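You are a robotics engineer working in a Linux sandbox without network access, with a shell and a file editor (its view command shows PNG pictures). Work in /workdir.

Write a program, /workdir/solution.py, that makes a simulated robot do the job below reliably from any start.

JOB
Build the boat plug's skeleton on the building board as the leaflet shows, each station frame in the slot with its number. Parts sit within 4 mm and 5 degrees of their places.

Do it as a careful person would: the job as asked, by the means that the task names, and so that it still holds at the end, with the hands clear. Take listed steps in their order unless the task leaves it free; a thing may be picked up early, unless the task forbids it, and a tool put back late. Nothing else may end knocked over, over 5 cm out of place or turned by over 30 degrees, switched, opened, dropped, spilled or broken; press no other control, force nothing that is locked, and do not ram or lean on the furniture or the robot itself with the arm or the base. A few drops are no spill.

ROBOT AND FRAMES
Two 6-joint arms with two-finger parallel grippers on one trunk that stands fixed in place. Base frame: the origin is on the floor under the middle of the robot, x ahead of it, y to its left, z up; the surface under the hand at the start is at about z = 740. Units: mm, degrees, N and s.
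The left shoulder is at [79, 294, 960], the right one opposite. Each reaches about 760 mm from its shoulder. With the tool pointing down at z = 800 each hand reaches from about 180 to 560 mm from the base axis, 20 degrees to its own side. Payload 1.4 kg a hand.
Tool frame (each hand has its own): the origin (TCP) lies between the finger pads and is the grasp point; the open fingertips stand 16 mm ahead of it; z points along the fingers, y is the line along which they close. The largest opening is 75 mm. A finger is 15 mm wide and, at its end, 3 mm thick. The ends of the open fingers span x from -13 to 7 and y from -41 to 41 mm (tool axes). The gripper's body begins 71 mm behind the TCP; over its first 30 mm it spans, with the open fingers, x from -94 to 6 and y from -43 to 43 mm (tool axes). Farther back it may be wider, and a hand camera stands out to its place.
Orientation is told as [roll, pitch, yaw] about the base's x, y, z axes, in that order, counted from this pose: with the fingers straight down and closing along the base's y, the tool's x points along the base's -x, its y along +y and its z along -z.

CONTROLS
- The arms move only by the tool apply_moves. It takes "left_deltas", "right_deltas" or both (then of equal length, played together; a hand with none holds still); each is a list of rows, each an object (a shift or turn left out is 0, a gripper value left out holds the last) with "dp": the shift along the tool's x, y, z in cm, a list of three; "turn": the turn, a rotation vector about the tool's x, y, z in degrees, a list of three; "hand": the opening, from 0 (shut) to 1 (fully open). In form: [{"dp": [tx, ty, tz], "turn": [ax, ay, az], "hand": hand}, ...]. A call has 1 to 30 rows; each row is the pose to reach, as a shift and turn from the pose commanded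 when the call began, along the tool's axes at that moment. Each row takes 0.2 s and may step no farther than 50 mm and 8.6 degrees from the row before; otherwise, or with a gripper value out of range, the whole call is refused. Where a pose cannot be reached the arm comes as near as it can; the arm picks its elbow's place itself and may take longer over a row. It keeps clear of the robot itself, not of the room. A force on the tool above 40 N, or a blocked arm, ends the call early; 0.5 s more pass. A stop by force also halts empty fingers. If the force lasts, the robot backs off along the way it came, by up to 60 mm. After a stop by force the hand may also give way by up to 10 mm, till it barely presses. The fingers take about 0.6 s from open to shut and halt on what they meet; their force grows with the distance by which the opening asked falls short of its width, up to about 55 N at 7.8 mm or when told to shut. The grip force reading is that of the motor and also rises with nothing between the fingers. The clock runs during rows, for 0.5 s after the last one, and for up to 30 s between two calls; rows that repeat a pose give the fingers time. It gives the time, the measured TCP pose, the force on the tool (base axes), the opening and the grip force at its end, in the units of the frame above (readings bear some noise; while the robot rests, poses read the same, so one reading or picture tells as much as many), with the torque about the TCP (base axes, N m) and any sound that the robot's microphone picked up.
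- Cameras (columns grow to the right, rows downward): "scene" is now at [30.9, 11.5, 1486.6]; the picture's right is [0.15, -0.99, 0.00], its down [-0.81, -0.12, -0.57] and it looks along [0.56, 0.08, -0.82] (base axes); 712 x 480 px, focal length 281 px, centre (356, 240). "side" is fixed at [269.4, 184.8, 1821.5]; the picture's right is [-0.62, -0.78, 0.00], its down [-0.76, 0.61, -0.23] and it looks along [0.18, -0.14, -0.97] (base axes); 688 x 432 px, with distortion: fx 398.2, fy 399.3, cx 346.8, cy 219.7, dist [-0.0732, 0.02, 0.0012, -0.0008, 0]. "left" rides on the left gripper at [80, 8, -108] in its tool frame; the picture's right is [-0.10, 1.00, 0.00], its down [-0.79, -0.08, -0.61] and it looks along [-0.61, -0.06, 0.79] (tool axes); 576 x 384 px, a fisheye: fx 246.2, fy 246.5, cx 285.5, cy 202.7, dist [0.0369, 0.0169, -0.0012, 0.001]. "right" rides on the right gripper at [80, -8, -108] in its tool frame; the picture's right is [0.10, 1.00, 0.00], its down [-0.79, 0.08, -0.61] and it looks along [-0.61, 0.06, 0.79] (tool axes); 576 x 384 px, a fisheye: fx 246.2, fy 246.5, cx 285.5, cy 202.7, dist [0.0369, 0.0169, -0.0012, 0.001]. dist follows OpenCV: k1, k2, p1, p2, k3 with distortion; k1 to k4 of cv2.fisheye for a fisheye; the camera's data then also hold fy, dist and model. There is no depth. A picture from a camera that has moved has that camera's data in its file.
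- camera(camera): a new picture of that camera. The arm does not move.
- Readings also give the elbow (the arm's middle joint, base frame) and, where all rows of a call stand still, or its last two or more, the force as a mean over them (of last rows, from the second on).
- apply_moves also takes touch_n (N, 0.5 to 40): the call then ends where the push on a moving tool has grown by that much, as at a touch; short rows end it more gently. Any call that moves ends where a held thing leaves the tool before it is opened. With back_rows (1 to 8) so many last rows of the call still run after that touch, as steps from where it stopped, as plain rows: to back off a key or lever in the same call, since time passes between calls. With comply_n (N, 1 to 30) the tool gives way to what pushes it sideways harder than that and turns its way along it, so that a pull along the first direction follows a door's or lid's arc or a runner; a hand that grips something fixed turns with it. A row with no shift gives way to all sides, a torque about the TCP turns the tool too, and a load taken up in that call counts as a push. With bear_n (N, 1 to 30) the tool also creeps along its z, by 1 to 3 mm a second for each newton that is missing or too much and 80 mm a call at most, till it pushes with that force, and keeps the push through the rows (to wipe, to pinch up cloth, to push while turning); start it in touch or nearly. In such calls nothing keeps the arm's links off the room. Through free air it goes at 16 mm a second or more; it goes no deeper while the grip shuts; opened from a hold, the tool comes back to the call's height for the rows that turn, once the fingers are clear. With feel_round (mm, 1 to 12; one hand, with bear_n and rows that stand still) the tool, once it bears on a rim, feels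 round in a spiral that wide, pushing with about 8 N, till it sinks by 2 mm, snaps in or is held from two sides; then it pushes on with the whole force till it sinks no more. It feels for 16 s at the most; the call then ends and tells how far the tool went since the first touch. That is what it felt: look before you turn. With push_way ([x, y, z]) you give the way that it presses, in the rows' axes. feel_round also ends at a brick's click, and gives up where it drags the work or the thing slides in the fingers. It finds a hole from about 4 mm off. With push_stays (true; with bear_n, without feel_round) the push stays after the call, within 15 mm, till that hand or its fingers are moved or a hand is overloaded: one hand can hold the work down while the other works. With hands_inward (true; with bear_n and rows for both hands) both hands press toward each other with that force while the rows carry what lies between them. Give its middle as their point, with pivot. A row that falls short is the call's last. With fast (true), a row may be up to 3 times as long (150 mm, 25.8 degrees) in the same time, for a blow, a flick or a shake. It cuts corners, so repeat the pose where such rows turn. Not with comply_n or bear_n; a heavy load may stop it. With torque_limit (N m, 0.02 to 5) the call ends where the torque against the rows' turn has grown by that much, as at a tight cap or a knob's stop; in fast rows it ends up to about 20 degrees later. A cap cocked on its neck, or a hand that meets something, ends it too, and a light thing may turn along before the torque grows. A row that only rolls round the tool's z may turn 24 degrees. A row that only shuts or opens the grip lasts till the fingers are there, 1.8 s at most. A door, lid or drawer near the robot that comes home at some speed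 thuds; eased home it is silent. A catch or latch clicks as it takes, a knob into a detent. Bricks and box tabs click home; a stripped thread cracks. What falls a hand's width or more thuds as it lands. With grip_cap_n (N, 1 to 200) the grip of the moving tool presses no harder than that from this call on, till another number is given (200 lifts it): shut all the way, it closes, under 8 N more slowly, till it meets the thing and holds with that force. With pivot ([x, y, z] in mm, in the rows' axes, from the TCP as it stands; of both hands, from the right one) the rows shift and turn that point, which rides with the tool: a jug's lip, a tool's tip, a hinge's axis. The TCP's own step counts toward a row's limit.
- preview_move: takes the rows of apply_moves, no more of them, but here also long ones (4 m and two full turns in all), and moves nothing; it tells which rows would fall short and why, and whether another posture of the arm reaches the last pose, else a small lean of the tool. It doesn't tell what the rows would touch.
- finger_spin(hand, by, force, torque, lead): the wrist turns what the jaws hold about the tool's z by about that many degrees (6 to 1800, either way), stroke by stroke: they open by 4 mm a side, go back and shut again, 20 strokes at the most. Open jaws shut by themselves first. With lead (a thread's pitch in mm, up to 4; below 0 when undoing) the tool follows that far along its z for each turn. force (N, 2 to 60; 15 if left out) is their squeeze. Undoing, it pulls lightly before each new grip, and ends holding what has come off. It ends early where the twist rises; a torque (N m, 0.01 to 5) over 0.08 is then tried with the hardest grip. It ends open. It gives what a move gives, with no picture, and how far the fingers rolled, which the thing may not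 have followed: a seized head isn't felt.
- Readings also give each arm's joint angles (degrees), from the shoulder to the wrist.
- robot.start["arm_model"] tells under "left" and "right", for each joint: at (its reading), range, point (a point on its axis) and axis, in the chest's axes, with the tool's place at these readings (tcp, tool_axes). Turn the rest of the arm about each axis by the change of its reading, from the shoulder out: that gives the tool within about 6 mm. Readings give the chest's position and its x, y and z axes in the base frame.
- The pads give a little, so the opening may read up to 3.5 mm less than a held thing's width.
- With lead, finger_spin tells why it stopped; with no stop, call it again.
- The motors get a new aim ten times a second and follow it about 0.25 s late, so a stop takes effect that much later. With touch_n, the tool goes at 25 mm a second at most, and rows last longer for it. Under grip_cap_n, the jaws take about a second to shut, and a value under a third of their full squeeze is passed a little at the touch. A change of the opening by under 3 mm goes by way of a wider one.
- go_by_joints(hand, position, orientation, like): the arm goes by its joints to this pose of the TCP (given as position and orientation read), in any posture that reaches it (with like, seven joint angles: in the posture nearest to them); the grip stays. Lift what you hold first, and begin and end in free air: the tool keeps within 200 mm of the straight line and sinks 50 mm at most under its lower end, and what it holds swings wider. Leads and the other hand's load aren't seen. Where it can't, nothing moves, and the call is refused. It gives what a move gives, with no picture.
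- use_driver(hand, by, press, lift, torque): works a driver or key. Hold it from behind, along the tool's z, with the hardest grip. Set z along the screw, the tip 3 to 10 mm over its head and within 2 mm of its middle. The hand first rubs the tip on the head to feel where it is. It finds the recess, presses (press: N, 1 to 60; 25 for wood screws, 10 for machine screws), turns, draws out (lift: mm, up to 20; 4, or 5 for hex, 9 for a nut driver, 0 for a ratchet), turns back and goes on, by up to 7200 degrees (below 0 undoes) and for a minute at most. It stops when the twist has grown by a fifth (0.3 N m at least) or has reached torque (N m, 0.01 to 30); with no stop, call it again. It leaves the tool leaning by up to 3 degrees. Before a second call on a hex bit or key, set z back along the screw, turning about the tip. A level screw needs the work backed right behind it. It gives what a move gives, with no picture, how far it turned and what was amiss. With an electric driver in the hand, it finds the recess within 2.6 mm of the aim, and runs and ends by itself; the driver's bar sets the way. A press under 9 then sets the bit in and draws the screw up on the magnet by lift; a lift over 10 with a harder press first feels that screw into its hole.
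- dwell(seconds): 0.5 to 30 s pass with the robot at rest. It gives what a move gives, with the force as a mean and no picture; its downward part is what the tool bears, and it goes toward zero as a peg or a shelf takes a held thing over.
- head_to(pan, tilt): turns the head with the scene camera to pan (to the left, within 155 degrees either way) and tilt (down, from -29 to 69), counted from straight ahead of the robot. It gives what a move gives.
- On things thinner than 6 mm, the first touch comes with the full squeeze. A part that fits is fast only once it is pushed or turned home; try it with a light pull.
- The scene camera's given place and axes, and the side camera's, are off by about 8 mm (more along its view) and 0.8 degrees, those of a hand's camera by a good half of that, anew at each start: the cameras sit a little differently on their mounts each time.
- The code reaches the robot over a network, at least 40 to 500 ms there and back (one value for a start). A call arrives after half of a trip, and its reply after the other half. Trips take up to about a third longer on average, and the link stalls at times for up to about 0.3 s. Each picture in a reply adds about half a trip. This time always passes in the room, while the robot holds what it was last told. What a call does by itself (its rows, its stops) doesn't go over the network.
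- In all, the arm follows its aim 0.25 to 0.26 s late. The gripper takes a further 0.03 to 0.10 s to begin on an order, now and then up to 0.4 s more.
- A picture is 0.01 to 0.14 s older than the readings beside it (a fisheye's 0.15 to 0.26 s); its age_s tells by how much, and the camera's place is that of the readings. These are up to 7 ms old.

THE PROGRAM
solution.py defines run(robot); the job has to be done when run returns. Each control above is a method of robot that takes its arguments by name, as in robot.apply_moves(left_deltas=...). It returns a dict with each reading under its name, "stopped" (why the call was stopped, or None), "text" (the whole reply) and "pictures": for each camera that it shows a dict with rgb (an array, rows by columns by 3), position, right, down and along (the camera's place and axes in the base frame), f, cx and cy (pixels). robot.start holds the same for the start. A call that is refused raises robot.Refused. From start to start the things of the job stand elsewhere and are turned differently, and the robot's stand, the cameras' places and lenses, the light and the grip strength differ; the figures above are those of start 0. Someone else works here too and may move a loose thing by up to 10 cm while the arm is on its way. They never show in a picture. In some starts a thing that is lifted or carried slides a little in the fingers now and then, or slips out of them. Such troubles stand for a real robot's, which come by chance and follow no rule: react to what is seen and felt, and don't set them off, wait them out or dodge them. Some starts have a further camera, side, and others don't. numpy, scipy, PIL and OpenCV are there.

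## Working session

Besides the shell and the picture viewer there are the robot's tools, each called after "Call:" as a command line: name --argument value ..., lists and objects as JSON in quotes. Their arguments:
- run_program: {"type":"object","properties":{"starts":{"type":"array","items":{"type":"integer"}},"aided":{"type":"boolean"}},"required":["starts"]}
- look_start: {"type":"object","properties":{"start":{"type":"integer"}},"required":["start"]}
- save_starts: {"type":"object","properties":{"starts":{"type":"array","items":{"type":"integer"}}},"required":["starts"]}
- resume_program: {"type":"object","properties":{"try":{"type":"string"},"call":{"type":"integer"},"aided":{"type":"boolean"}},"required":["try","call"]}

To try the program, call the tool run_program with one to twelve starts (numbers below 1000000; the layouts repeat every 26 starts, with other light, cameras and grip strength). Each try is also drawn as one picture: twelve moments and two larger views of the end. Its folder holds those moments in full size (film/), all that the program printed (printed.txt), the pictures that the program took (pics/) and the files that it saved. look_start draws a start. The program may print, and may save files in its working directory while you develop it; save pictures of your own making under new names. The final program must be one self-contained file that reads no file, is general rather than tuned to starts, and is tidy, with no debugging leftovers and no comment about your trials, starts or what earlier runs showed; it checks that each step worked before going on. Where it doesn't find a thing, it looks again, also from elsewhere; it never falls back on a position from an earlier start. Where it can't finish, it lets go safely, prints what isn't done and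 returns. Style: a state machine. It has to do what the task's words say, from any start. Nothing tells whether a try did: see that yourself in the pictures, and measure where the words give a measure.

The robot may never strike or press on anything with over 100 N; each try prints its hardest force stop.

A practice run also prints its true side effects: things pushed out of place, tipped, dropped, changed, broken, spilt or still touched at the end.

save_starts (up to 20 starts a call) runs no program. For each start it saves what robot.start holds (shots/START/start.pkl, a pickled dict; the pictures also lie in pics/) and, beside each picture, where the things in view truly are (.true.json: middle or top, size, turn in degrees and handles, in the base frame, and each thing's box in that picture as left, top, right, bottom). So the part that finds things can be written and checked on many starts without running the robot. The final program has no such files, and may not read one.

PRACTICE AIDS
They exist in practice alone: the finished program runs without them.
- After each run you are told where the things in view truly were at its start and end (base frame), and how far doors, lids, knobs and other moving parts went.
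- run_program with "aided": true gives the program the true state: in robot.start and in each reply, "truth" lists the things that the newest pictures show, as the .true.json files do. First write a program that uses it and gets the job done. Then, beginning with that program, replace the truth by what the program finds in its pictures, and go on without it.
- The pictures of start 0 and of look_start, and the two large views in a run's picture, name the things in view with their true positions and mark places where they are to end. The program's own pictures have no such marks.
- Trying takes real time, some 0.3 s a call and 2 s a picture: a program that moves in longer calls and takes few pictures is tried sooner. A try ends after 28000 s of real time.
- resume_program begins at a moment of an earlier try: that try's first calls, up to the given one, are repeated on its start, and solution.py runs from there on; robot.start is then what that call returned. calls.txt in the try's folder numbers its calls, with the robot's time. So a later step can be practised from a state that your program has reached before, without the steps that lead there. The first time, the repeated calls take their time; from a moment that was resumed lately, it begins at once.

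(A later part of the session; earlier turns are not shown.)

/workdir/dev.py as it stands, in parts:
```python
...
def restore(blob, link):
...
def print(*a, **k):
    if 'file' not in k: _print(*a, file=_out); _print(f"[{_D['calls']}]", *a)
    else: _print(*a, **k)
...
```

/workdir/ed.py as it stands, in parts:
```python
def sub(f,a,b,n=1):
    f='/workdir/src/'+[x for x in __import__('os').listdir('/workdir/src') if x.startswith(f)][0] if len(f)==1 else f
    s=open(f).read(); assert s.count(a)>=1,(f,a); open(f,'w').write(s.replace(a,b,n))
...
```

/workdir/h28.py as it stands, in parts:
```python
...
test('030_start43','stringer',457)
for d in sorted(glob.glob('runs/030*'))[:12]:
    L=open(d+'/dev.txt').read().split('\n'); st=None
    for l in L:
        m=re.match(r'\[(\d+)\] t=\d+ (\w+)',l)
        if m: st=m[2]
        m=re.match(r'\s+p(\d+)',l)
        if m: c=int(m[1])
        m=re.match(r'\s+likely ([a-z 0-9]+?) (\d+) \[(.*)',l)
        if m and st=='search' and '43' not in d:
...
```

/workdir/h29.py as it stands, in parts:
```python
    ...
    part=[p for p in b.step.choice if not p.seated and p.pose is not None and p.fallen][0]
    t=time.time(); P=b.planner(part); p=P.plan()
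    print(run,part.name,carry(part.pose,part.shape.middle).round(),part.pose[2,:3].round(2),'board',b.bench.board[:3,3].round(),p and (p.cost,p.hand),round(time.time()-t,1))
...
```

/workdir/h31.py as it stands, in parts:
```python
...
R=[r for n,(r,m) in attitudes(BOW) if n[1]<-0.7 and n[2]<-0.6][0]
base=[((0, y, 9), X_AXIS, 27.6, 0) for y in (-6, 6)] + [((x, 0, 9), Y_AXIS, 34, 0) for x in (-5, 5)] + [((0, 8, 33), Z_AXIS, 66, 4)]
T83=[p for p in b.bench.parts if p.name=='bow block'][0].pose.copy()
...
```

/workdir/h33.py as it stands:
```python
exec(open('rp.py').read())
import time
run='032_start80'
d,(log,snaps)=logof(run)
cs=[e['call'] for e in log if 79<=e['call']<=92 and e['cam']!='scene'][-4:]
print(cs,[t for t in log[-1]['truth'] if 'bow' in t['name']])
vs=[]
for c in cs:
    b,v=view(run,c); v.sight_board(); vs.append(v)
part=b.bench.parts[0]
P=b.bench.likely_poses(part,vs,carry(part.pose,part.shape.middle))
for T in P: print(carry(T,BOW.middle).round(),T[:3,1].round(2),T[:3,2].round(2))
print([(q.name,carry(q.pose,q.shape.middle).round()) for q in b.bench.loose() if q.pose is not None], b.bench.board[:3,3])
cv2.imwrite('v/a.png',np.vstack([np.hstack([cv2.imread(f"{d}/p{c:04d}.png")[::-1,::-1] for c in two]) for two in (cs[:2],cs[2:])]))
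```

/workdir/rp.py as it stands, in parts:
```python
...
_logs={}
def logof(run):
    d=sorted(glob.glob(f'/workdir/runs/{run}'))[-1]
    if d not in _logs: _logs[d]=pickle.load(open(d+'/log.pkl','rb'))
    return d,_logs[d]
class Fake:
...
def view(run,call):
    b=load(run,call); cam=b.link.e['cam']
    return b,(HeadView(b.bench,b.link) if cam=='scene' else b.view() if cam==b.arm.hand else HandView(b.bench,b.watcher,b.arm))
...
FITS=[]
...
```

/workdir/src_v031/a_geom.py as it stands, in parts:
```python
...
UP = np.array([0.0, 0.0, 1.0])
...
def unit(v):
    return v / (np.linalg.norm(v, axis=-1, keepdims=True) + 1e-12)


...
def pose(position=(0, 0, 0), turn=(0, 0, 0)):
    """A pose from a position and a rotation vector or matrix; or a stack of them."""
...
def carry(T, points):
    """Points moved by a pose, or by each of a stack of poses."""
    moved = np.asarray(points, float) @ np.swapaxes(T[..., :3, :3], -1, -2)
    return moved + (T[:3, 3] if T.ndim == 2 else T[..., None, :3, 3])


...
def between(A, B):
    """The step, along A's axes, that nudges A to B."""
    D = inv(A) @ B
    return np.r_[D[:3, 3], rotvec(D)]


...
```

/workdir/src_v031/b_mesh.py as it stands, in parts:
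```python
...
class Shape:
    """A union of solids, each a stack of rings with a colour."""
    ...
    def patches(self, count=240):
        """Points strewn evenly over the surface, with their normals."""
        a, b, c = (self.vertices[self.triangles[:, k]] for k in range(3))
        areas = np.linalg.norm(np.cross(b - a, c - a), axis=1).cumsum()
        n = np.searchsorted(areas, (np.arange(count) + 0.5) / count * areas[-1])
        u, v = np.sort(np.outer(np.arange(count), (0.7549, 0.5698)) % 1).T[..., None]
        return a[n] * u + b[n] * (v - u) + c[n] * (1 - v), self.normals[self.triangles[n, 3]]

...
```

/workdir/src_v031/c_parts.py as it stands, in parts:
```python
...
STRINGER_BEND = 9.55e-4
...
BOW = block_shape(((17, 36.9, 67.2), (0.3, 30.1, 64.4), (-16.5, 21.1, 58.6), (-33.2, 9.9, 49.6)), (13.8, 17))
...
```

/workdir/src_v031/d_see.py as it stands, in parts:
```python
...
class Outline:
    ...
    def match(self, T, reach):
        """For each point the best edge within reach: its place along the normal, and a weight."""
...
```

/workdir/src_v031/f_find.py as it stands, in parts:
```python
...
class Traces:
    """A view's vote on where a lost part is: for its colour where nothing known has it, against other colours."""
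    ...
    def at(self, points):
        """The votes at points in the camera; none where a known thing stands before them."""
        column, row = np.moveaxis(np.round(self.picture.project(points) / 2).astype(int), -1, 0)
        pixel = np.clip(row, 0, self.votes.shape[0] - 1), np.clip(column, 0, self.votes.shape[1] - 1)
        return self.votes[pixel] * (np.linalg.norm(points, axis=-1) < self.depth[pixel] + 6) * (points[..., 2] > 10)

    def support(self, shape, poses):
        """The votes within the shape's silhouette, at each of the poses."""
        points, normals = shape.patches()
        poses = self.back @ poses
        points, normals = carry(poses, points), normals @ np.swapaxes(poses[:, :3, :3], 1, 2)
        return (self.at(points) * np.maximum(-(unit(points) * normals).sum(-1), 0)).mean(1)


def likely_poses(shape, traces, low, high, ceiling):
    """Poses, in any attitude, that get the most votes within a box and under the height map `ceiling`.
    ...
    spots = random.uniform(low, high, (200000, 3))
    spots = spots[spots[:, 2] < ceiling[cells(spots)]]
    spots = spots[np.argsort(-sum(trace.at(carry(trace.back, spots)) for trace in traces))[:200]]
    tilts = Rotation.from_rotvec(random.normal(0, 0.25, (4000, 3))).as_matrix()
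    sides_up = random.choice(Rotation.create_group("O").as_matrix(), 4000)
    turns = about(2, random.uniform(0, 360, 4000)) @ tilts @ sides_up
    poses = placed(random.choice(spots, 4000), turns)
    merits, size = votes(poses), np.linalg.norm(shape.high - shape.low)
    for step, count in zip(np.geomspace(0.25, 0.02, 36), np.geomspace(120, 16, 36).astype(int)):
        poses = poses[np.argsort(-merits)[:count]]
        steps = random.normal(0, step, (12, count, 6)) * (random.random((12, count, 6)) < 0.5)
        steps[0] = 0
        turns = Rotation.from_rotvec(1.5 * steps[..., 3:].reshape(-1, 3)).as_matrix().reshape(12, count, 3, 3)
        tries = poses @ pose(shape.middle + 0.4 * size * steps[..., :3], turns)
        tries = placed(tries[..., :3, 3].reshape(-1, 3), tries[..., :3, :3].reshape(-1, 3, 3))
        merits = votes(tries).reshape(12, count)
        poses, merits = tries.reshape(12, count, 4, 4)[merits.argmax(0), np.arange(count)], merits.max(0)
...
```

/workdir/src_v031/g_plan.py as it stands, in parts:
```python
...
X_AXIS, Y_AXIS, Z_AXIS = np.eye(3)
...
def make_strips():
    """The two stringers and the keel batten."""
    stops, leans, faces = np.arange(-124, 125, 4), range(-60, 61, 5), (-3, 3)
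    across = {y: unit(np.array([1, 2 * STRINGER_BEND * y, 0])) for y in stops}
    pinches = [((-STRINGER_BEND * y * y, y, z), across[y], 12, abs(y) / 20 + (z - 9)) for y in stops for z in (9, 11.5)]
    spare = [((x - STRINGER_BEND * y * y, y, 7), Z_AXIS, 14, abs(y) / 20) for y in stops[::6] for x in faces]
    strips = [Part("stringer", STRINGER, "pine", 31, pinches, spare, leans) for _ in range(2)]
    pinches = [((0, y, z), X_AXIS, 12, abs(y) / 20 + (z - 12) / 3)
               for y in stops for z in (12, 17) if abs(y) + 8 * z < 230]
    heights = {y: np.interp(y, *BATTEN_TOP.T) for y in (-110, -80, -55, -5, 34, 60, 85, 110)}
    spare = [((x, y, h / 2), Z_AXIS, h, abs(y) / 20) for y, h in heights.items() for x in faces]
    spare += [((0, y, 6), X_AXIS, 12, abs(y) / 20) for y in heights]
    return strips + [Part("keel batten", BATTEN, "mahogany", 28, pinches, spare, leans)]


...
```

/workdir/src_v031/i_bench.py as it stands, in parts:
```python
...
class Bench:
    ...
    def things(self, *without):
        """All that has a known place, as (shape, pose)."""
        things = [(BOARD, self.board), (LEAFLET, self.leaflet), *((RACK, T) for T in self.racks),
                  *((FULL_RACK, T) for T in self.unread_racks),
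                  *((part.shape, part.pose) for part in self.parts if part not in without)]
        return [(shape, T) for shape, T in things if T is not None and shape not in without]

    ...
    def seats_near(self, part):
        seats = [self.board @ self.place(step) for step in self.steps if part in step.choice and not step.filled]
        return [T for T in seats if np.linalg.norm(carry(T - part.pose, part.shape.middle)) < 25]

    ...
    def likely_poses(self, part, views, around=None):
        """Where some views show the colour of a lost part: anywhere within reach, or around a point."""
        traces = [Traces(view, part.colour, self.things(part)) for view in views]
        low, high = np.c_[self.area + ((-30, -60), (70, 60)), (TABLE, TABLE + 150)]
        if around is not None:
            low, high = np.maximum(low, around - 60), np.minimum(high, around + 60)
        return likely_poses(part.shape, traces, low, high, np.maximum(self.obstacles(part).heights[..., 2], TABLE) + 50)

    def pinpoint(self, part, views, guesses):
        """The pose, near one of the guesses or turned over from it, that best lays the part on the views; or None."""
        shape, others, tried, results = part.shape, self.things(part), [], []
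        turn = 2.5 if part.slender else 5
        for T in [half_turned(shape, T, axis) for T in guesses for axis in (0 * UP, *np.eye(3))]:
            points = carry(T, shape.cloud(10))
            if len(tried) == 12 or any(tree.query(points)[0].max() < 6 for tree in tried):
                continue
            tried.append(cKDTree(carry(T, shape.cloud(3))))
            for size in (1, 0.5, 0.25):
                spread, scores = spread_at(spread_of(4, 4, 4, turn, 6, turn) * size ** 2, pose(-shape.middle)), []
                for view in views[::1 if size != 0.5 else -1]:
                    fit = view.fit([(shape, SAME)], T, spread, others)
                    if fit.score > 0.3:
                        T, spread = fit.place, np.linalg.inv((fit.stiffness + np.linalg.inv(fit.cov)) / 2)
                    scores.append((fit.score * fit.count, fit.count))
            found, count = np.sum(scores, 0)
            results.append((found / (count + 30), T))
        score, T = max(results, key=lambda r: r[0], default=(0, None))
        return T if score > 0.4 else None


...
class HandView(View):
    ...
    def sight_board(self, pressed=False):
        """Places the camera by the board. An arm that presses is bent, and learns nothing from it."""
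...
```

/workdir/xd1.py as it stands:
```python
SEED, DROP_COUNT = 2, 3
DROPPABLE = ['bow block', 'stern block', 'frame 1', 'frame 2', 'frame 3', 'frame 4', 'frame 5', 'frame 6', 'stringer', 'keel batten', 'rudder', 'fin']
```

View /workdir/v/a.png

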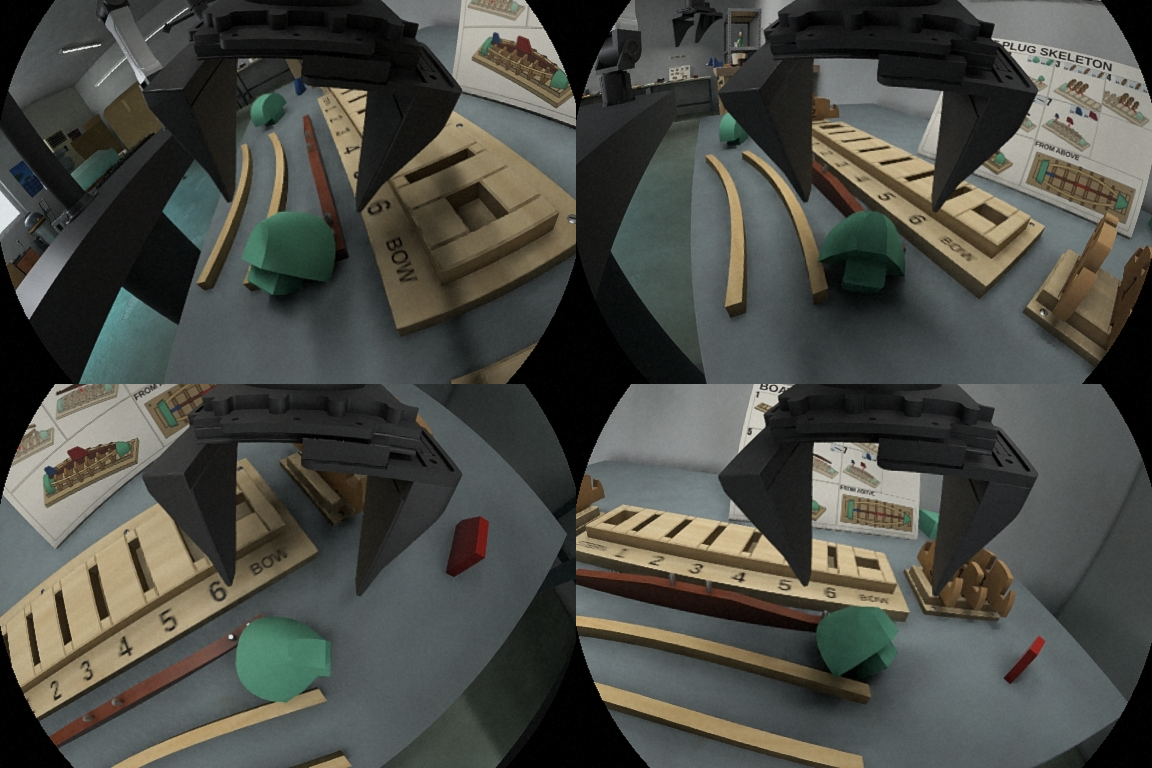

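```bash
cd /workdir && cat >> h33.py <<'E'
traces=[Traces(v,'green',b.bench.things(part)) for v in vs]
def merit(T): return sum(t.support(BOW,T[None]) for t in traces)[0]
print([round(merit(T),3) for T in P])
# manual guess: nose up, z axis toward +y
z=unit(np.array([0.1,0.87,0.48])); y=unit(np.cross(np.cross(z,-UP),z)); R=np.c_[np.cross(y,z),y,z]
G=pose((348,-160,775),R)@pose(-BOW.middle)
T=b.bench.pinpoint(part,vs,[G]); print(T is not None and (carry(T,BOW.middle).round(),T[:3,1].round(2),T[:3,2].round(2),merit(T)),merit(G))
ims=[]
for v,t in zip(vs,traces): ims.append(cv2.resize(((t.votes+1)*127).astype(np.uint8),None,fx=2,fy=2,interpolation=0)[::-1,::-1])
cv2.imwrite('v/a.png',np.vstack([np.hstack(ims[:2]),np.hstack(ims[2:])]))
E
time python3 -u h33.py | tail -2
```

```text
[np.float64(0.819), np.float64(0.817), np.float64(0.814), np.float64(0.813), np.float64(0.813), np.float64(0.813), np.float64(0.811), np.float64(0.809), np.float64(0.803), np.float64(0.802), np.float64(0.801), np.float64(0.799), np.float64(0.795), np.float64(0.794), np.float64(0.791), np.float64(0.791)]
(array([ 338., -161.,  778.]), array([ 0.24,  0.49, -0.84]), array([0.47, 0.7 , 0.54]), np.float64(0.7200912350526261)) 0.6185318643466259
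real	0m10.198s
user	0m11.394s
sys	0m0.313s
```

```bash
cd /workdir && cat ed.py; cat build.py | head -60; cat lib2.py | head -30
```

```text
def sub(f,a,b,n=1):
    f='/workdir/src/'+[x for x in __import__('os').listdir('/workdir/src') if x.startswith(f)][0] if len(f)==1 else f
    s=open(f).read(); assert s.count(a)>=1,(f,a); open(f,'w').write(s.replace(a,b,n))
def span(f,a,b,new):
    f='/workdir/src/'+[x for x in __import__('os').listdir('/workdir/src') if x.startswith(f)][0] if len(f)==1 else f
    s=open(f).read(); i=s.index(a); j=s.index(b,i) if b else len(s); open(f,'w').write(s[:i]+new+s[j:])
"""build.py final | dev [extra.py] [--resume RUN CALL STATE[:AS]]"""
import sys,glob,pickle,base64,zlib,re
a=sys.argv[1:]
s=''.join(open(f).read() for f in sorted(glob.glob('/workdir/src/*.py')))
if a[0]=='dev':
    res=None
    if '--resume' in a:
        i=a.index('--resume'); run,call,state=a[i+1:i+4]; a=a[:i]
        snaps=pickle.load(open(glob.glob(f'/workdir/runs/{run}*/log.pkl')[0],'rb'))[1]
        blob=[v for k,v in snaps.items() if k==(int(call),state.split(':')[0])][0]
        res=(int(call),state.split(':')[-1],base64.b64encode(zlib.compress(blob)).decode())
    s+=open('/workdir/dev.py').read()+f'\nRESUME={res!r}\n'
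    for f in a[1:]: s+=open(f).read()
    s+='''
for _n in [n for n in "begin survey calibrate read_racks choose approach grasp carry watch align insert release set_down recover search inspect finish examine review hand_over put_back experiment".split() if hasattr(Builder,n)]: _state(_n)
'''
open('/workdir/solution.py','w').write(s)
compile(s,'solution.py','exec'); print(len(s.splitlines()),'lines')
import pickle,json,glob,time,sys
for f in sorted(glob.glob('/workdir/src/*.py')): exec(compile(open(f).read(),f,'exec'))
from cam import start,truth
np.set_printoptions(precision=2,suppress=True,linewidth=200)
I4=np.eye(4)
def draw(pic,outs,sc=2,rot180=True):
    im=cv2.resize(pic.rgb,None,fx=sc,fy=sc,interpolation=cv2.INTER_CUBIC); im=(255*(im/255.)**.8).astype(np.uint8)
    for o,T in outs:
        if not len(o): continue
        px=o.pixels(T); f,w=o.match(T,2.); m=np.abs(o.misses(T,f))
        for q,a,b in zip(px,w,m):
            c=(255,0,255) if a<.3 or b>1.5 else (0,0,255) if b<.6 else (255,255,0)
            x,y=np.round((q+.5)*sc-.5).astype(int); im[y:y+2,x:x+2]=c
    return im[::-1,::-1].copy() if rot180 and pic.fisheye else im
def tile(ims,cols,f='/workdir/v/a.png'):
    h=max(i.shape[0] for i in ims);w=max(i.shape[1] for i in ims)
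    M=np.zeros((h*((len(ims)+cols-1)//cols),w*cols,3),np.uint8)
    for k,i in enumerate(ims): M[h*(k//cols):h*(k//cols)+i.shape[0],w*(k%cols):w*(k%cols)+i.shape[1]]=i
    cv2.imwrite(f,M[...,::-1])
```

```bash
cd /workdir && python3 - <<'E'
exec(open('ed.py').read())
sub('f','np.geomspace(120, 16, 36)','np.geomspace(120, 60, 36)')
sub('i','''            if len(tried) == 12 or any(tree.query(points)[0].max() < 6 for tree in tried):
                continue
''','''            enough = len(tried) >= (12 if any(score > 0.5 for score, _ in results) else 96)
            if enough or any(tree.query(points)[0].max() < 6 for tree in tried):
                continue
''')
E
cat > h34.py <<'E'
exec(open('rp.py').read())
import time
run='032_start80'
d,(log,snaps)=logof(run)
ex=[k[0] for k in snaps if k[1]=='examine'][:5]
for k0 in ex:
    cs=[e['call'] for e in log if e['call']>k0 and e['cam']!='scene'][:4]
    vs=[]
    for c in cs:
        b,v=view(run,c); v.sight_board(); vs.append(v)
    part=b.bench.parts[0]; t=time.time()
    P=b.bench.likely_poses(part,vs,carry(part.pose,part.shape.middle)); t1=time.time(); FITS.clear()
    T=b.bench.pinpoint(part,vs,[part.pose]+P)
    print(cs,len(P),T is not None and (carry(T,BOW.middle).round(),T[:3,1].round(2),T[:3,2].round(2)),len(FITS)//12,round(t1-t,1),round(time.time()-t1,1),flush=True)
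E
python3 -u h34.py
```

```text
[84, 87, 90, 92] 60 False 96 6.2 45.0
[124, 127, 130, 132] 60 (array([ 338., -161.,  779.]), array([ 0.21,  0.45, -0.87]), array([0.57, 0.66, 0.48])) 90 5.5 45.4
[164, 167, 170, 172] 60 (array([ 338., -160.,  779.]), array([ 0.21,  0.45, -0.87]), array([0.57, 0.66, 0.48])) 93 4.7 42.0
[204, 207, 210, 212] 60 False 96 4.4 43.9
[244, 247, 250, 252] 60 False 96 5.6 52.6
```

View /workdir/v/a.png

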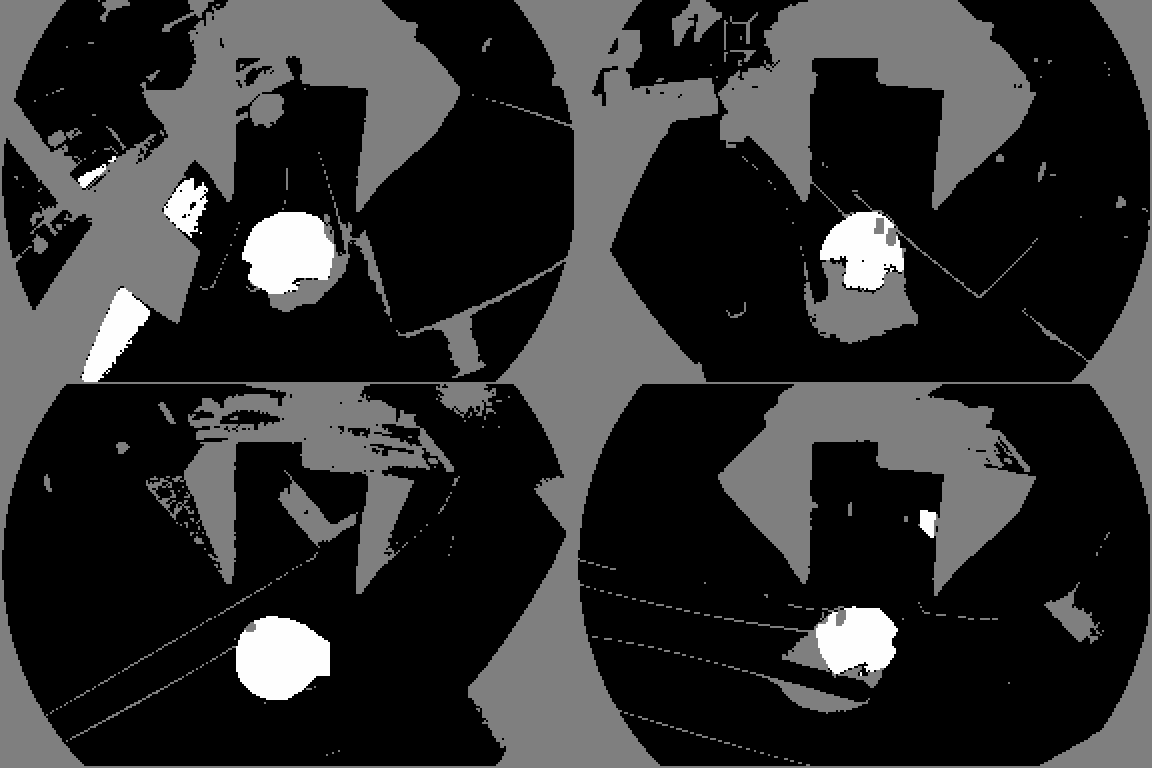

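```bash
cd /workdir && cat src/b_mesh.py
```

```text
# ---------------------------------------------------------------------------
# Solids
# ---------------------------------------------------------------------------

COLOURS = {
    "table": (135, 145, 150), "pine": (228, 200, 152), "pit": (160, 140, 106),
    "brown": (190, 132, 78), "green": (105, 195, 150), "mahogany": (150, 72, 56),
    "red": (190, 52, 44), "blue": (48, 92, 175), "steel": (200, 200, 200),
    "black": (52, 52, 52), "paper": (235, 238, 235),
}


def triangulate(points):
    """Ear clipping of a flat polygon; gives triples of indices."""
    normal = np.cross(points, np.roll(points, -1, 0)).sum(0)
    left, triangles = list(range(len(points))), []
    while len(left) > 3:
        for k in range(len(left)):
            ear = [left[k - 1], left[k], left[(k + 1) % len(left)]]
            a, b, c = points[ear]
            rest = points[[i for i in left if i not in ear]]
            inside = np.all([np.cross(v - u, rest - u) @ normal > -1e-6
                             for u, v in ((a, b), (b, c), (c, a))], 0)
            if np.cross(b - a, c - b) @ normal > 0 and not inside.any():
                break
        triangles.append(ear)
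        left.pop(k)
    return triangles + [left]


def box(x, y, z, colour):
    return [[(x[0], y[0], h), (x[1], y[0], h), (x[1], y[1], h), (x[0], y[1], h)] for h in z], colour


def plate(outline, across, thickness, colour):
    """An upright plate; `across` is the axis (0 or 1) of its thickness."""
    return [[(t, u, z) if across == 0 else (u, t, z) for u, z in outline]
            for t in (-thickness / 2, thickness / 2)], colour


class Shape:
    """A union of solids, each a stack of rings with a colour."""

    def __init__(self, solids):
        vertices, faces, colours = [], [], []
        for rings, colour in solids:
            rings = np.array(rings, float)
            area = np.cross(rings[0], np.roll(rings[0], -1, 0)).sum(0)
            if area @ (rings[1] - rings[0]).mean(0) < 0:
                rings = rings[:, ::-1]
            index = len(vertices) + np.arange(rings[..., 0].size).reshape(rings.shape[:2])
            vertices += list(rings.reshape(-1, 3))
            own = [list(index[0, ::-1]), list(index[-1])]
            for a, b in zip(index, index[1:]):
                own += [[a[k - 1], a[k], b[k], b[k - 1]] for k in range(len(a))]
            faces += own
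            colours += [np.log(COLOURS[colour])] * len(own)
        self.vertices = V = np.array(vertices)
        self.normals = unit(np.array([np.cross(V[f], np.roll(V[f], -1, 0)).sum(0) for f in faces]))
        self.anchors = np.array([V[f].mean(0) for f in faces])
        self.colours = np.array(colours)
        triangles, sides = [], {}
        for n, f in enumerate(faces):
            parts = triangulate(V[f]) if len(f) > 4 else [(0, 1, 2), (0, 2, 3)][:len(f) - 2]
            triangles += [[f[i] for i in t] + [n] for t in parts]
            for k in range(len(f)):
                sides.setdefault(tuple(sorted((f[k - 1], f[k]))), []).append(n)
        self.triangles = np.array(triangles)
        self.edges = np.array([[*ends, *pair] for ends, pair in sides.items()])
        self.sharp = (self.normals[self.edges[:, 2]] * self.normals[self.edges[:, 3]]).sum(1) < 0.8
        self.low, self.high = V.min(0), V.max(0)
        self.middle = (self.low + self.high) / 2

    @functools.lru_cache(None)
    def patches(self, count=240):
        """Points strewn evenly over the surface, with their normals."""
        a, b, c = (self.vertices[self.triangles[:, k]] for k in range(3))
        areas = np.linalg.norm(np.cross(b - a, c - a), axis=1).cumsum()
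        n = np.searchsorted(areas, (np.arange(count) + 0.5) / count * areas[-1])
        u, v = np.sort(np.outer(np.arange(count), (0.7549, 0.5698)) % 1).T[..., None]
        return a[n] * u + b[n] * (v - u) + c[n] * (1 - v), self.normals[self.triangles[n, 3]]

    @functools.lru_cache(None)
    def cloud(self, spacing):
        """Points on the surface, about so far apart."""
        points = [self.vertices]
        for a, b, c in self.vertices[self.triangles[:, :3]]:
            n = 1 + int(max(np.linalg.norm([b - a, c - b, a - c], axis=1)) / spacing)
            i, j = np.triu_indices(n + 1)
            points.append(a + np.outer(i, b - a) / n + np.outer(j - i, c - a) / n)
        points = np.concatenate(points)
        first = np.unique(np.round(points / spacing) @ (1e8, 1e4, 1), return_index=True)[1]
        return points[np.union1d(first, np.arange(len(self.vertices)))]
```

```bash
cd /workdir && cp src_v031/*.py src/ && cat > h35.py <<'E'
exec(open('rp.py').read())
import time
run='032_start80'
d,(log,snaps)=logof(run)
ex=[k[0] for k in snaps if k[1]=='examine'][:3]
_p=Shape.patches
@functools.lru_cache(None)
def outer(self):
    p,n=_p(self); D=p[:,None]-p
    inner=((np.abs((D*n).sum(-1))<0.3)&(n@n.T<-0.99)&(np.linalg.norm(D,axis=-1)<7)).any(1)
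    return p[~inner],n[~inner]
_s=Traces.support
def support2(self, shape, poses):
    points, normals = shape.patches()
    poses = self.back @ poses
    points, normals = carry(poses, points), normals @ np.swapaxes(poses[:, :3, :3], 1, 2)
    return (self.at(points) * np.maximum(-(unit(points) * normals).sum(-1), 0)*200**2/(points**2).sum(-1)).mean(1)
TR=pose((338,-161,779),Rotation.align_vectors([[0.21,0.45,-0.87],[0.57,0.66,0.48]],[[0,1,0],[0,0,1]])[0].as_matrix())@pose(-BOW.middle)
for k0 in ex:
    cs=[e['call'] for e in log if e['call']>k0 and e['cam']!='scene'][:4]
    vs=[]
    for c in cs:
        b,v=view(run,c); v.sight_board(); vs.append(v)
    part=b.bench.parts[0]
    traces=[Traces(v,'green',b.bench.things(part)) for v in vs]
    for name,pa,su in (('base',_p,_s),('outer',outer,_s),('d2',_p,support2),('both',outer,support2)):
        Shape.patches=pa; Traces.support=su
        P=b.bench.likely_poses(part,vs,carry(part.pose,part.shape.middle))
        m=lambda T: round(float(sum(t.support(BOW,T[None]) for t in traces)[0]),3)
        print(name,'true',m(TR),'best',m(P[0]),[int(np.linalg.norm(between(TR,T)[3:])) for T in P],flush=True)
E
python3 -u h35.py
```

```text
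base true 0.734 best 0.819 [133, 128, 125, 131, 129, 153, 148, 153, 121, 154, 154, 120, 154, 178, 147, 159]
outer true 0.758 best 0.778 [170, 172, 172, 29, 178, 171, 35, 178, 172, 38, 33, 38, 32, 177, 41, 176]
d2 true 0.841 best 0.897 [133, 150, 154, 157, 158, 140, 128, 122, 132, 138, 125, 142, 120, 166, 164, 174]
both true 0.881 best 0.916 [7, 3, 2, 3, 4, 6, 11, 43, 28, 38, 177, 27, 177, 16, 170, 173]
base true 0.743 best 0.823 [142, 154, 139, 156, 143, 147, 121, 155, 125, 126, 158, 145, 175, 177, 177, 137]
outer true 0.768 best 0.788 [1, 166, 0, 178, 11, 9, 21, 173, 10, 164, 179, 27, 25, 24, 33, 42]
d2 true 0.857 best 0.914 [125, 146, 124, 153, 129, 150, 137, 151, 144, 132, 129, 132, 159, 137, 130, 153]
both true 0.898 best 0.908 [3, 4, 3, 7, 9, 6, 13, 37, 12, 15, 14, 175, 27, 37, 37, 41]
base true 0.75 best 0.819 [135, 135, 137, 148, 142, 130, 153, 155, 128, 130, 150, 169, 139, 42, 175, 43]
outer true 0.775 best 0.787 [5, 42, 5, 42, 39, 38, 8, 38, 42, 14, 32, 175, 178, 13, 36, 175]
d2 true 0.855 best 0.89 [138, 132, 153, 122, 130, 154, 153, 135, 139, 130, 128, 121, 177, 173, 171, 162]
both true 0.895 best 0.915 [3, 5, 5, 8, 7, 8, 10, 13, 35, 40, 28, 168, 41, 39, 12, 169]
```

```bash
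cd /workdir && python3 - <<'E'
exec(open('ed.py').read())
sub('b','''        """Points strewn evenly over the surface, with their normals."""''','''        """Points strewn evenly over the surface, with their normals; none where two solids meet."""''')
sub('b','''        return a[n] * u + b[n] * (v - u) + c[n] * (1 - v), self.normals[self.triangles[n, 3]]
''','''        points, normals = a[n] * u + b[n] * (v - u) + c[n] * (1 - v), self.normals[self.triangles[n, 3]]
        gaps = points[:, None] - points
        joined = (normals @ normals.T < -0.99) & (np.abs((gaps * normals).sum(-1)) < 0.3)
        outer = ~(joined & (np.linalg.norm(gaps, axis=-1) < 7)).any(1)
        return points[outer], normals[outer]
''')
sub('f','''        return (self.at(points) * np.maximum(-(unit(points) * normals).sum(-1), 0)).mean(1)
''','''        nearness = 1 / np.maximum(np.sum(points ** 2, -1), 100 ** 2)
        areas = np.maximum(-(unit(points) * normals).sum(-1), 0) * nearness / np.median(nearness)
        return (self.at(points) * areas).mean(1)
''')
E
ls runs | cut -c1-3 | uniq -c | tail -12; grep -n "likely" runs/032_start8[0-3]/dev.txt | head -8; grep -n "likely\|PINPOINT" dev.py
```

```text
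      1 021
      1 022
      1 023
     12 024
      3 025
     12 026
      2 027
     12 028
      1 029
     12 030
     12 031
     12 032
runs/032_start80/dev.txt:61:    likely bow block 16 [(array([ 341.32, -162.96,  765.86]), array([-0.57,  0.37, -0.74]))]
runs/032_start80/dev.txt:68:    likely bow block 16 [(array([ 344.01, -155.97,  766.17]), array([-0.57,  0.44, -0.69]))]
runs/032_start80/dev.txt:97:    likely bow block 16 [(array([ 340.74, -161.95,  765.12]), array([-0.54,  0.47, -0.7 ]))]
runs/032_start80/dev.txt:104:    likely bow block 16 [(array([ 343.09, -161.95,  766.02]), array([-0.44,  0.53, -0.73]))]
runs/032_start80/dev.txt:133:    likely bow block 16 [(array([ 340.08, -161.11,  765.46]), array([-0.52,  0.44, -0.73]))]
runs/032_start80/dev.txt:140:    likely bow block 16 [(array([ 341.99, -161.73,  766.18]), array([-0.3 ,  0.45, -0.84]))]
runs/032_start80/dev.txt:169:    likely bow block 16 [(array([ 340.73, -163.31,  765.02]), array([-0.6 ,  0.42, -0.68]))]
runs/032_start80/dev.txt:176:    likely bow block 16 [(array([ 343.16, -162.28,  765.79]), array([-0.45,  0.39, -0.81]))]
112:    say('PINPOINT', a[0].name, len(a[2]), len(F), 'best', np.sort(np.array([f[0] for f in F]).reshape(-1, 3, len(a[1]))[:, 2].mean(1))[::-1][:4], None if r is None else (carry(r, a[0].shape.middle), r[2, :3], _true_of(s, None, a[0], r, tr) if tr else ''))
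114:_wrap(Bench, 'likely_poses', lambda s, a, r, F: say('likely', a[0].name, len(r), [(carry(T, a[0].shape.middle), T[2, :3]) for T in r[:1]]))
```

```bash
cd /workdir && cat > h36.py <<'E'
exec(open('rp.py').read())
import re,sys,collections
_new=(Shape.patches,Traces.support)
@functools.lru_cache(None)
def oldp(self,count=240):
    a, b, c = (self.vertices[self.triangles[:, k]] for k in range(3))
    areas = np.linalg.norm(np.cross(b - a, c - a), axis=1).cumsum()
    n = np.searchsorted(areas, (np.arange(count) + 0.5) / count * areas[-1])
    u, v = np.sort(np.outer(np.arange(count), (0.7549, 0.5698)) % 1).T[..., None]
    return a[n] * u + b[n] * (v - u) + c[n] * (1 - v), self.normals[self.triangles[n, 3]]
def olds(self, shape, poses):
    points, normals = shape.patches()
    poses = self.back @ poses
    points, normals = carry(poses, points), normals @ np.swapaxes(poses[:, :3, :3], 1, 2)
    return (self.at(points) * np.maximum(-(unit(points) * normals).sum(-1), 0)).mean(1)
KEY={'stringer':'curv','keel batten':'keel bat','fin':'fin','rudder':'rudd','bow block':'bow','stern block':'stern'}
def test(run,name,state,k0,call):
    d,(log,snaps)=logof(run)
    vs=[]
    for e in log:
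        if k0<e['call']<=call:
            b,v=view(run,e['call'])
            if isinstance(v,HandView): v.sight_board()
            vs.append(v)
    part=[p for p in b.bench.parts if p.name==name and ((p.pose is None) if state=='search' else not p.seated)]
    tr=[t for e in log if k0<e['call']<=call for t in e['truth'] or [] if KEY.get(name,name) in t['name'] and not(name=='fin' and 'batten' in t['name'])]
    if state=='examine':
        b0=restore(snaps[(k0,'examine')],Fake(log[0],d)); part=[b.bench.parts[b0.bench.parts.index(b0.leads[0])]]
    part=part[0]; out=[]
    for Shape.patches,Traces.support in ((oldp,olds),_new):
        P=b.bench.likely_poses(part,vs,None if state=='search' else carry(part.pose,part.shape.middle))
        def dist(T):
            V=carry(T,part.shape.vertices); c=(V.min(0)+V.max(0))/2
            return int(min([np.linalg.norm((c-t['centre'])[:2]) for t in tr],default=-1))
        r=dist(P[0]) if P else None
        if state=='examine':
            T=b.bench.pinpoint(part,vs,b.bench.seats_near(part)+[part.pose]+P); r=(r,None if T is None else dist(T))
        out.append(r)
    print(run,name,state,call,*out,flush=True)
runs=sorted(glob.glob('runs/032*')+glob.glob('runs/030*')+glob.glob('runs/028*'))[int(sys.argv[1])::2]
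for d in runs:
    if not glob.glob(d+'/dev.txt'): continue
    seen=collections.Counter()
    for l in open(d+'/dev.txt').read().split('\n'):
        m=re.match(r'\[(\d+)\] t=\d+ (\w+)',l)
        if m: st,k0=m[2],int(m[1])
        m=re.match(r'\s+p(\d+)',l)
        if m: c=int(m[1])
        m=re.match(r'\s+likely ([a-z 0-9]+?) (\d+) \[(.*)',l)
        if m:
            seen[m[1],st]+=1
            if seen[m[1],st]<=1:
                try: test(d[5:],m[1],st,k0,c)
                except Exception as e: print('err',d,m[1],st,repr(e)[:80],flush=True)
    _logs.clear()
E
(OMP_NUM_THREADS=1 OPENBLAS_NUM_THREADS=1 timeout 2400 python3 -u h36.py 0 > h36_0.txt 2>&1 & OMP_NUM_THREADS=1 OPENBLAS_NUM_THREADS=1 timeout 2400 python3 -u h36.py 1 > h36_1.txt 2>&1; wait); cat h36_0.txt h36_1.txt
```

```text
Still running in the background as job /tmp/bash_jobs.1000/db4314d38b8d (pid 10892).
```

```bash
cd /workdir; cat /tmp/bash_jobs.1000/db4314d38b8d/rc 2>/dev/null; pgrep -af h36; cmp solution.py sol_v031.py && echo "solution = v031"; cat h36_0.txt h36_1.txt
```

```text
0
solution = v031
028_start26 bow block search 77 20 19
028_start26 bow block examine 91 (21, 20) (20, 20)
028_start28 stern block search 95 10 12
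028_start28 stern block examine 109 (13, 11) (10, 11)
028_start28 frame 3 search 277 -1 -1
028_start28 frame 3 examine 290 (-1, -1) (-1, -1)
028_start30 stern block search 97 14 13
028_start30 stern block examine 108 (13, 13) (13, 13)
028_start30 frame 1 search 166 -1 -1
028_start30 frame 1 examine 179 (-1, -1) (-1, -1)
028_start30 frame 6 search 361 -1 -1
028_start30 frame 6 examine 372 (-1, -1) (-1, -1)
028_start30 rudder search 551 19 19
028_start30 rudder examine 564 (16, 19) (17, 19)
028_start32 frame 4 search 230 -1 -1
028_start27 frame 3 search 210 -1 -1
028_start27 frame 3 examine 223 (-1, -1) (-1, -1)
028_start27 frame 6 search 345 -1 -1
028_start27 frame 6 examine 358 (-1, -1) (-1, -1)
028_start27 keel batten search 513 16 21
028_start27 keel batten examine 523 (30, 15) (28, 15)
028_start29 frame 1 search 140 -1 -1
028_start29 frame 1 examine 154 (-1, -1) (-1, -1)
028_start29 frame 2 search 218 -1 -1
028_start29 frame 2 examine 232 (-1, -1) (-1, -1)
028_start29 rudder search 548 None None
028_start31 bow block search 75 11 12
028_start31 bow block examine 89 (13, 12) (12, 12)
028_start31 stern block search 146 5 7
028_start31 stern block examine 160 (4, 5) (5, 5)
028_start31 fin search 519 1 6
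028_start31 fin examine 529 (2, 4) (4, 4)
028_start33 frame 6 search 280 -1 -1
028_start33 frame 6 examine 293 (-1, -1) (-1, -1)
028_start33 stringer search 362 10 18
028_start33 stringer examine 372 (12, 7) (8, 7)
028_start33 fin search 533 7 7
028_start33 fin examine 546 (6, 8) (7, 8)
028_start35 frame 3 search 192 -1 -1
028_start35 frame 3 examine 205 (-1, -1) (-1, -1)
028_start35 stringer search 373 16 7
028_start35 stringer examine 382 (47, 8) (38, 8)
028_start37 frame 1 search 131 -1 -1
028_start37 frame 1 examine 144 (-1, -1) (-1, -1)
030_start32 frame 6 search 288 -1 -1
030_start32 frame 6 examine 300 (-1, -1) (-1, -1)
```

```bash
cd /workdir && cat /tmp/bash_jobs.1000/db4314d38b8d/stderr; free -m; python3 - <<'E'
import pickle,glob
exec(open('rp.py').read())
d,(log,snaps)=logof('032_start72')
print(sorted({t['name'] for e in log for t in e['truth'] or []}))
E
```

```text
bash: line 319: 10897 Killed                     OMP_NUM_THREADS=1 OPENBLAS_NUM_THREADS=1 timeout 2400 python3 -u h36.py 1 > h36_1.txt 2>&1
               total        used        free      shared  buff/cache   available
Mem:            3984         291        3757          13         119        3693
Swap:              0           0           0
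['bow block', 'curved stringer', 'fifth station frame', 'first station frame', 'foam offcut', 'fourth station frame', 'keel batten', 'keel fin', 'leaflet', 'rudder', 'second station frame', 'sixth station frame', 'stern block', 'third station frame']
```

```bash
cd /workdir && python3 - <<'E'
s=open('h36.py').read()
s=s.replace("'stern block':'stern'}","'stern block':'stern',**{f'frame {i+1}':w for i,w in enumerate('first second third fourth fifth sixth'.split())}}")
s=s.replace("runs=sorted(glob.glob('runs/032*')+glob.glob('runs/030*')+glob.glob('runs/028*'))[int(sys.argv[1])::2]","runs=[sys.argv[1]]")
s+="import resource; print('#',sys.argv[1],'MB',resource.getrusage(resource.RUSAGE_SELF).ru_maxrss//1000)\n"
open('h36.py','w').write(s)
E
(ls -d runs/032*; echo runs/030_start43; ls -d runs/028_start3[2-7]) | OMP_NUM_THREADS=1 OPENBLAS_NUM_THREADS=1 xargs -P2 -n1 timeout 500 python3 -u h36.py > h36.txt 2>&1; sort h36.txt
```

```text
Still running in the background as job /tmp/bash_jobs.1000/402501d9975c (pid 11158).
```

```bash
cd /workdir && sort h36.txt | grep -v '^#' | awk '{$1=substr($1,2,2) substr($1,10); print}' | paste - - ; grep '^#' h36.txt | awk '{print $4}' | xargs
```

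```text
2832 frame 4 examine 242 (11, 10) (9, 10)	2832 frame 4 search 230 10 10
2832 keel batten examine 456 (24, 13) (20, 13)	2832 keel batten search 443 15 44
2833 fin examine 546 (6, 8) (7, 8)	2833 fin search 533 7 7
2833 frame 6 examine 293 (8, 7) (7, 7)	2833 frame 6 search 280 6 8
2833 stringer examine 372 (12, 7) (8, 7)	2833 stringer search 362 10 18
2835 frame 3 examine 205 (8, 9) (7, 9)	2835 frame 3 search 192 10 10
2835 stringer examine 382 (47, 8) (38, 8)	2835 stringer search 373 16 7
2836 frame 1 examine 141 (15, 15) (17, 15)	2836 frame 1 search 130 15 15
2836 frame 2 examine 243 (16, 16) (17, 16)	2836 frame 2 search 231 15 15
2836 frame 3 examine 339 (14, 14) (14, 14)	2836 frame 3 search 325 13 12
2837 frame 1 examine 144 (13, 12) (11, 12)	2837 frame 1 search 131 12 13
3043 bow block examine 87 (12, 11) (12, 11)	3043 bow block search 74 9 10
3043 frame 3 examine 237 (9, 12) (10, 12)	3043 frame 3 search 224 14 12
3043 frame 6 examine 375 (7, 6) (7, 6)	3043 frame 6 search 362 7 8
3043 stringer search 457 None None	3272 bow block examine 84 (10, 11) (11, 11)
3272 bow block search 72 11 9	3272 fin examine 696 (10, 10) (10, 10)
3272 fin search 684 11 11	3272 frame 5 examine 352 (10, 9) (9, 9)
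3272 frame 5 search 338 9 7	3272 rudder examine 599 (10, 8) (10, 8)
3272 rudder search 585 10 9	3273 frame 2 examine 214 (19, 18) (16, 18)
3273 frame 2 search 200 19 20	3273 frame 3 examine 358 (19, 17) (17, 17)
3273 frame 3 search 344 18 17	3273 keel batten examine 619 (9, 17) (6, 17)
3273 keel batten search 611 22 20	3273 stern block examine 108 (17, 18) (18, 18)
3273 stern block search 94 19 18	3274 frame 1 examine 149 (12, 12) (12, 12)
3274 frame 1 search 136 13 13	3274 frame 5 examine 318 (14, 13) (14, 13)
3274 frame 5 search 305 13 15	3274 rudder examine 586 (4, 4) (4, 4)
3274 rudder search 574 3 4	3274 stringer examine 440 (37, 5) (9, 5)
3274 stringer search 431 4 18	3275 bow block examine 87 (12, 16) (13, 16)
3275 bow block search 74 7 15	3275 frame 2 examine 271 (4, 3) (5, 3)
3275 frame 2 search 257 3 3	3276 bow block examine 90 (4, 4) (3, 4)
3276 bow block search 77 5 5	3276 frame 1 examine 182 (4, 4) (4, 4)
3276 frame 1 search 168 3 3	3276 frame 4 examine 340 (2, 2) (2, 2)
3276 frame 4 search 328 2 4	3277 bow block examine 92 (10, 9) (11, 9)
3277 bow block search 77 10 9	3277 fin examine 1042 (10, 10) (10, 10)
3277 fin search 1027 13 9	3277 frame 2 examine 226 (8, 8) (8, 8)
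3277 frame 2 search 213 7 7	3277 keel batten examine 739 (12, 9) (6, 9)
3277 rudder examine 882 (11, 10) (11, 10)	3277 rudder search 869 10 10
3278 frame 2 examine 232 (11, 9) (8, 9)	3278 frame 2 search 219 10 13
3278 frame 5 examine 367 (6, 7) (6, 7)	3278 frame 5 search 354 9 9
3278 stern block examine 110 (7, 7) (6, 7)	3278 stern block search 96 8 7
3279 frame 5 examine 294 (18, 18) (17, 18)	3279 frame 5 search 280 17 18
3279 stringer examine 416 (11, 18) (19, 18)	3279 stringer search 407 24 19
3280 bow block examine 92 (15, None) (8, 8)	3280 bow block search 79 13 10
3281 fin examine 587 (4, 4) (4, 4)	3281 fin search 574 4 4
3281 keel batten examine 480 (9, 9) (13, 9)	3281 keel batten search 466 17 9
3281 stringer examine 344 (8, 8) (5, 8)	3281 stringer search 334 15 7
3282 bow block examine 89 (14, 15) (14, 15)	3282 bow block search 76 10 14
3282 keel batten examine 537 (18, 9) (7, 9)	3282 keel batten search 526 15 6
3283 bow block examine 90 (13, 17) (16, 17)	3283 bow block search 77 11 16
rr runs/030_start43 stringer examine ValueError('a cannot be empty unless no samples are taken')	
1229 1223 788 1195 1010 1272 997 524 754 771 984 523 788 1160 115 974 773 526 1010
```

```bash
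cd /workdir && python3 - <<'E'
exec(open('ed.py').read())
sub('i','low, high = np.maximum(low, around - 60), np.minimum(high, around + 60)','low, high = np.maximum(low, around - (60, 60, np.inf)), np.minimum(high, around + 60)')
sub('g','[((0, y, 9), X_AXIS, 27.6, 0) for y in (-6, 6)]','[((0, y, 9), X_AXIS, 27.6, 0) for y in (-6, 6, 11)]')
sub('g','''    spare = [((x - STRINGER_BEND * y * y, y, 7), Z_AXIS, 14, abs(y) / 20) for y in stops[::6] for x in faces]
''','''    spare = [((x - STRINGER_BEND * y * y, y, 7), Z_AXIS, 14, abs(y) / 20) for y in range(-150, 151, 25) for x in faces]
''')
E
sed -i 's/^    t=time.time(); P=b.planner(part)/    for q,n in zip(b.bench.parts,_mp()): q.spare_grips=n.spare_grips\n    t=time.time(); P=b.planner(part)/' h29.py; python3 h29.py; awk 'length>120' src/*.py
```

```text
032_start79 stringer [449.  37. 759.] [-1.    0.02  0.03] board [533.  17. 740.] (np.float64(66.694276326282), 'right') 4.3
[('stringer', array([449.,  37., 759.]), 2), ('keel batten', array([416.,  39., 760.]), 0), ('rudder', array([751., 353., 761.]), 118), ('fin', array([ 413., -347.,  768.]), 35)]
   CHOOSE stringer right 66.694276326282 False 36 [ 449 -115  776][  2  11 -89] [327 -57 977][ 36  -5 -19]
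   grips left 3932 reach 0 room 0
   grips right 3932 reach 0 room 0
   spare left 1892 reach 368 room 28
   spare right 1892 reach 314 room 8
032_start83 bow block [ 301. -356.  770.] [-0.01  0.74  0.68] board [482.   1. 740.] None 0.0
[('bow block', array([ 301., -356.,  770.]), 67), ('stern block', array([350., 204., 774.]), -5), ('stringer', array([255., -21., 747.]), 1), ('stringer', array([310.,   0., 747.]), 0), ('keel batten', array([358., -52., 760.]), 1), ('rudder', array([285., 418., 761.]), 156), ('fin', array([ 316., -244.,  768.]), 18)]
    no grip reaches the bow block [] []
   grips left 216 reach 0 room 0
   grips right 216 reach 0 room 0
   spare left 364 reach 10 room 0
   spare right 364 reach 18 room 0
```

```bash
cd /workdir && python3 - <<'E'
exec(open('rp.py').read())
d,(log,snaps)=logof('032_start79')
last=None
for e in log:
    for t in e['truth'] or []:
        if t['name']=='rudder' and t['centre']!=last: last=t['centre']; print(e['call'],e['cam'],t)
last=None
for k in snaps:
    b=restore(snaps[k],Fake(log[0],d)); p=b.bench.parts[-2]
    s=None if p.pose is None else tuple((carry(p.pose,p.shape.middle)/10).round())
    if s!=last: print(k,s); last=s
E
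```

```text
8 scene {'name': 'rudder', 'centre': [762.0, 334.0, 761.0], 'size': [38.0, 12.0, 42.0], 'yaw': 30.0, 'tilt': 0, 'foot_top_z': [740.0, 782.0]}
(12, 'calibrate') (np.float64(75.0), np.float64(35.0), np.float64(76.0))
```

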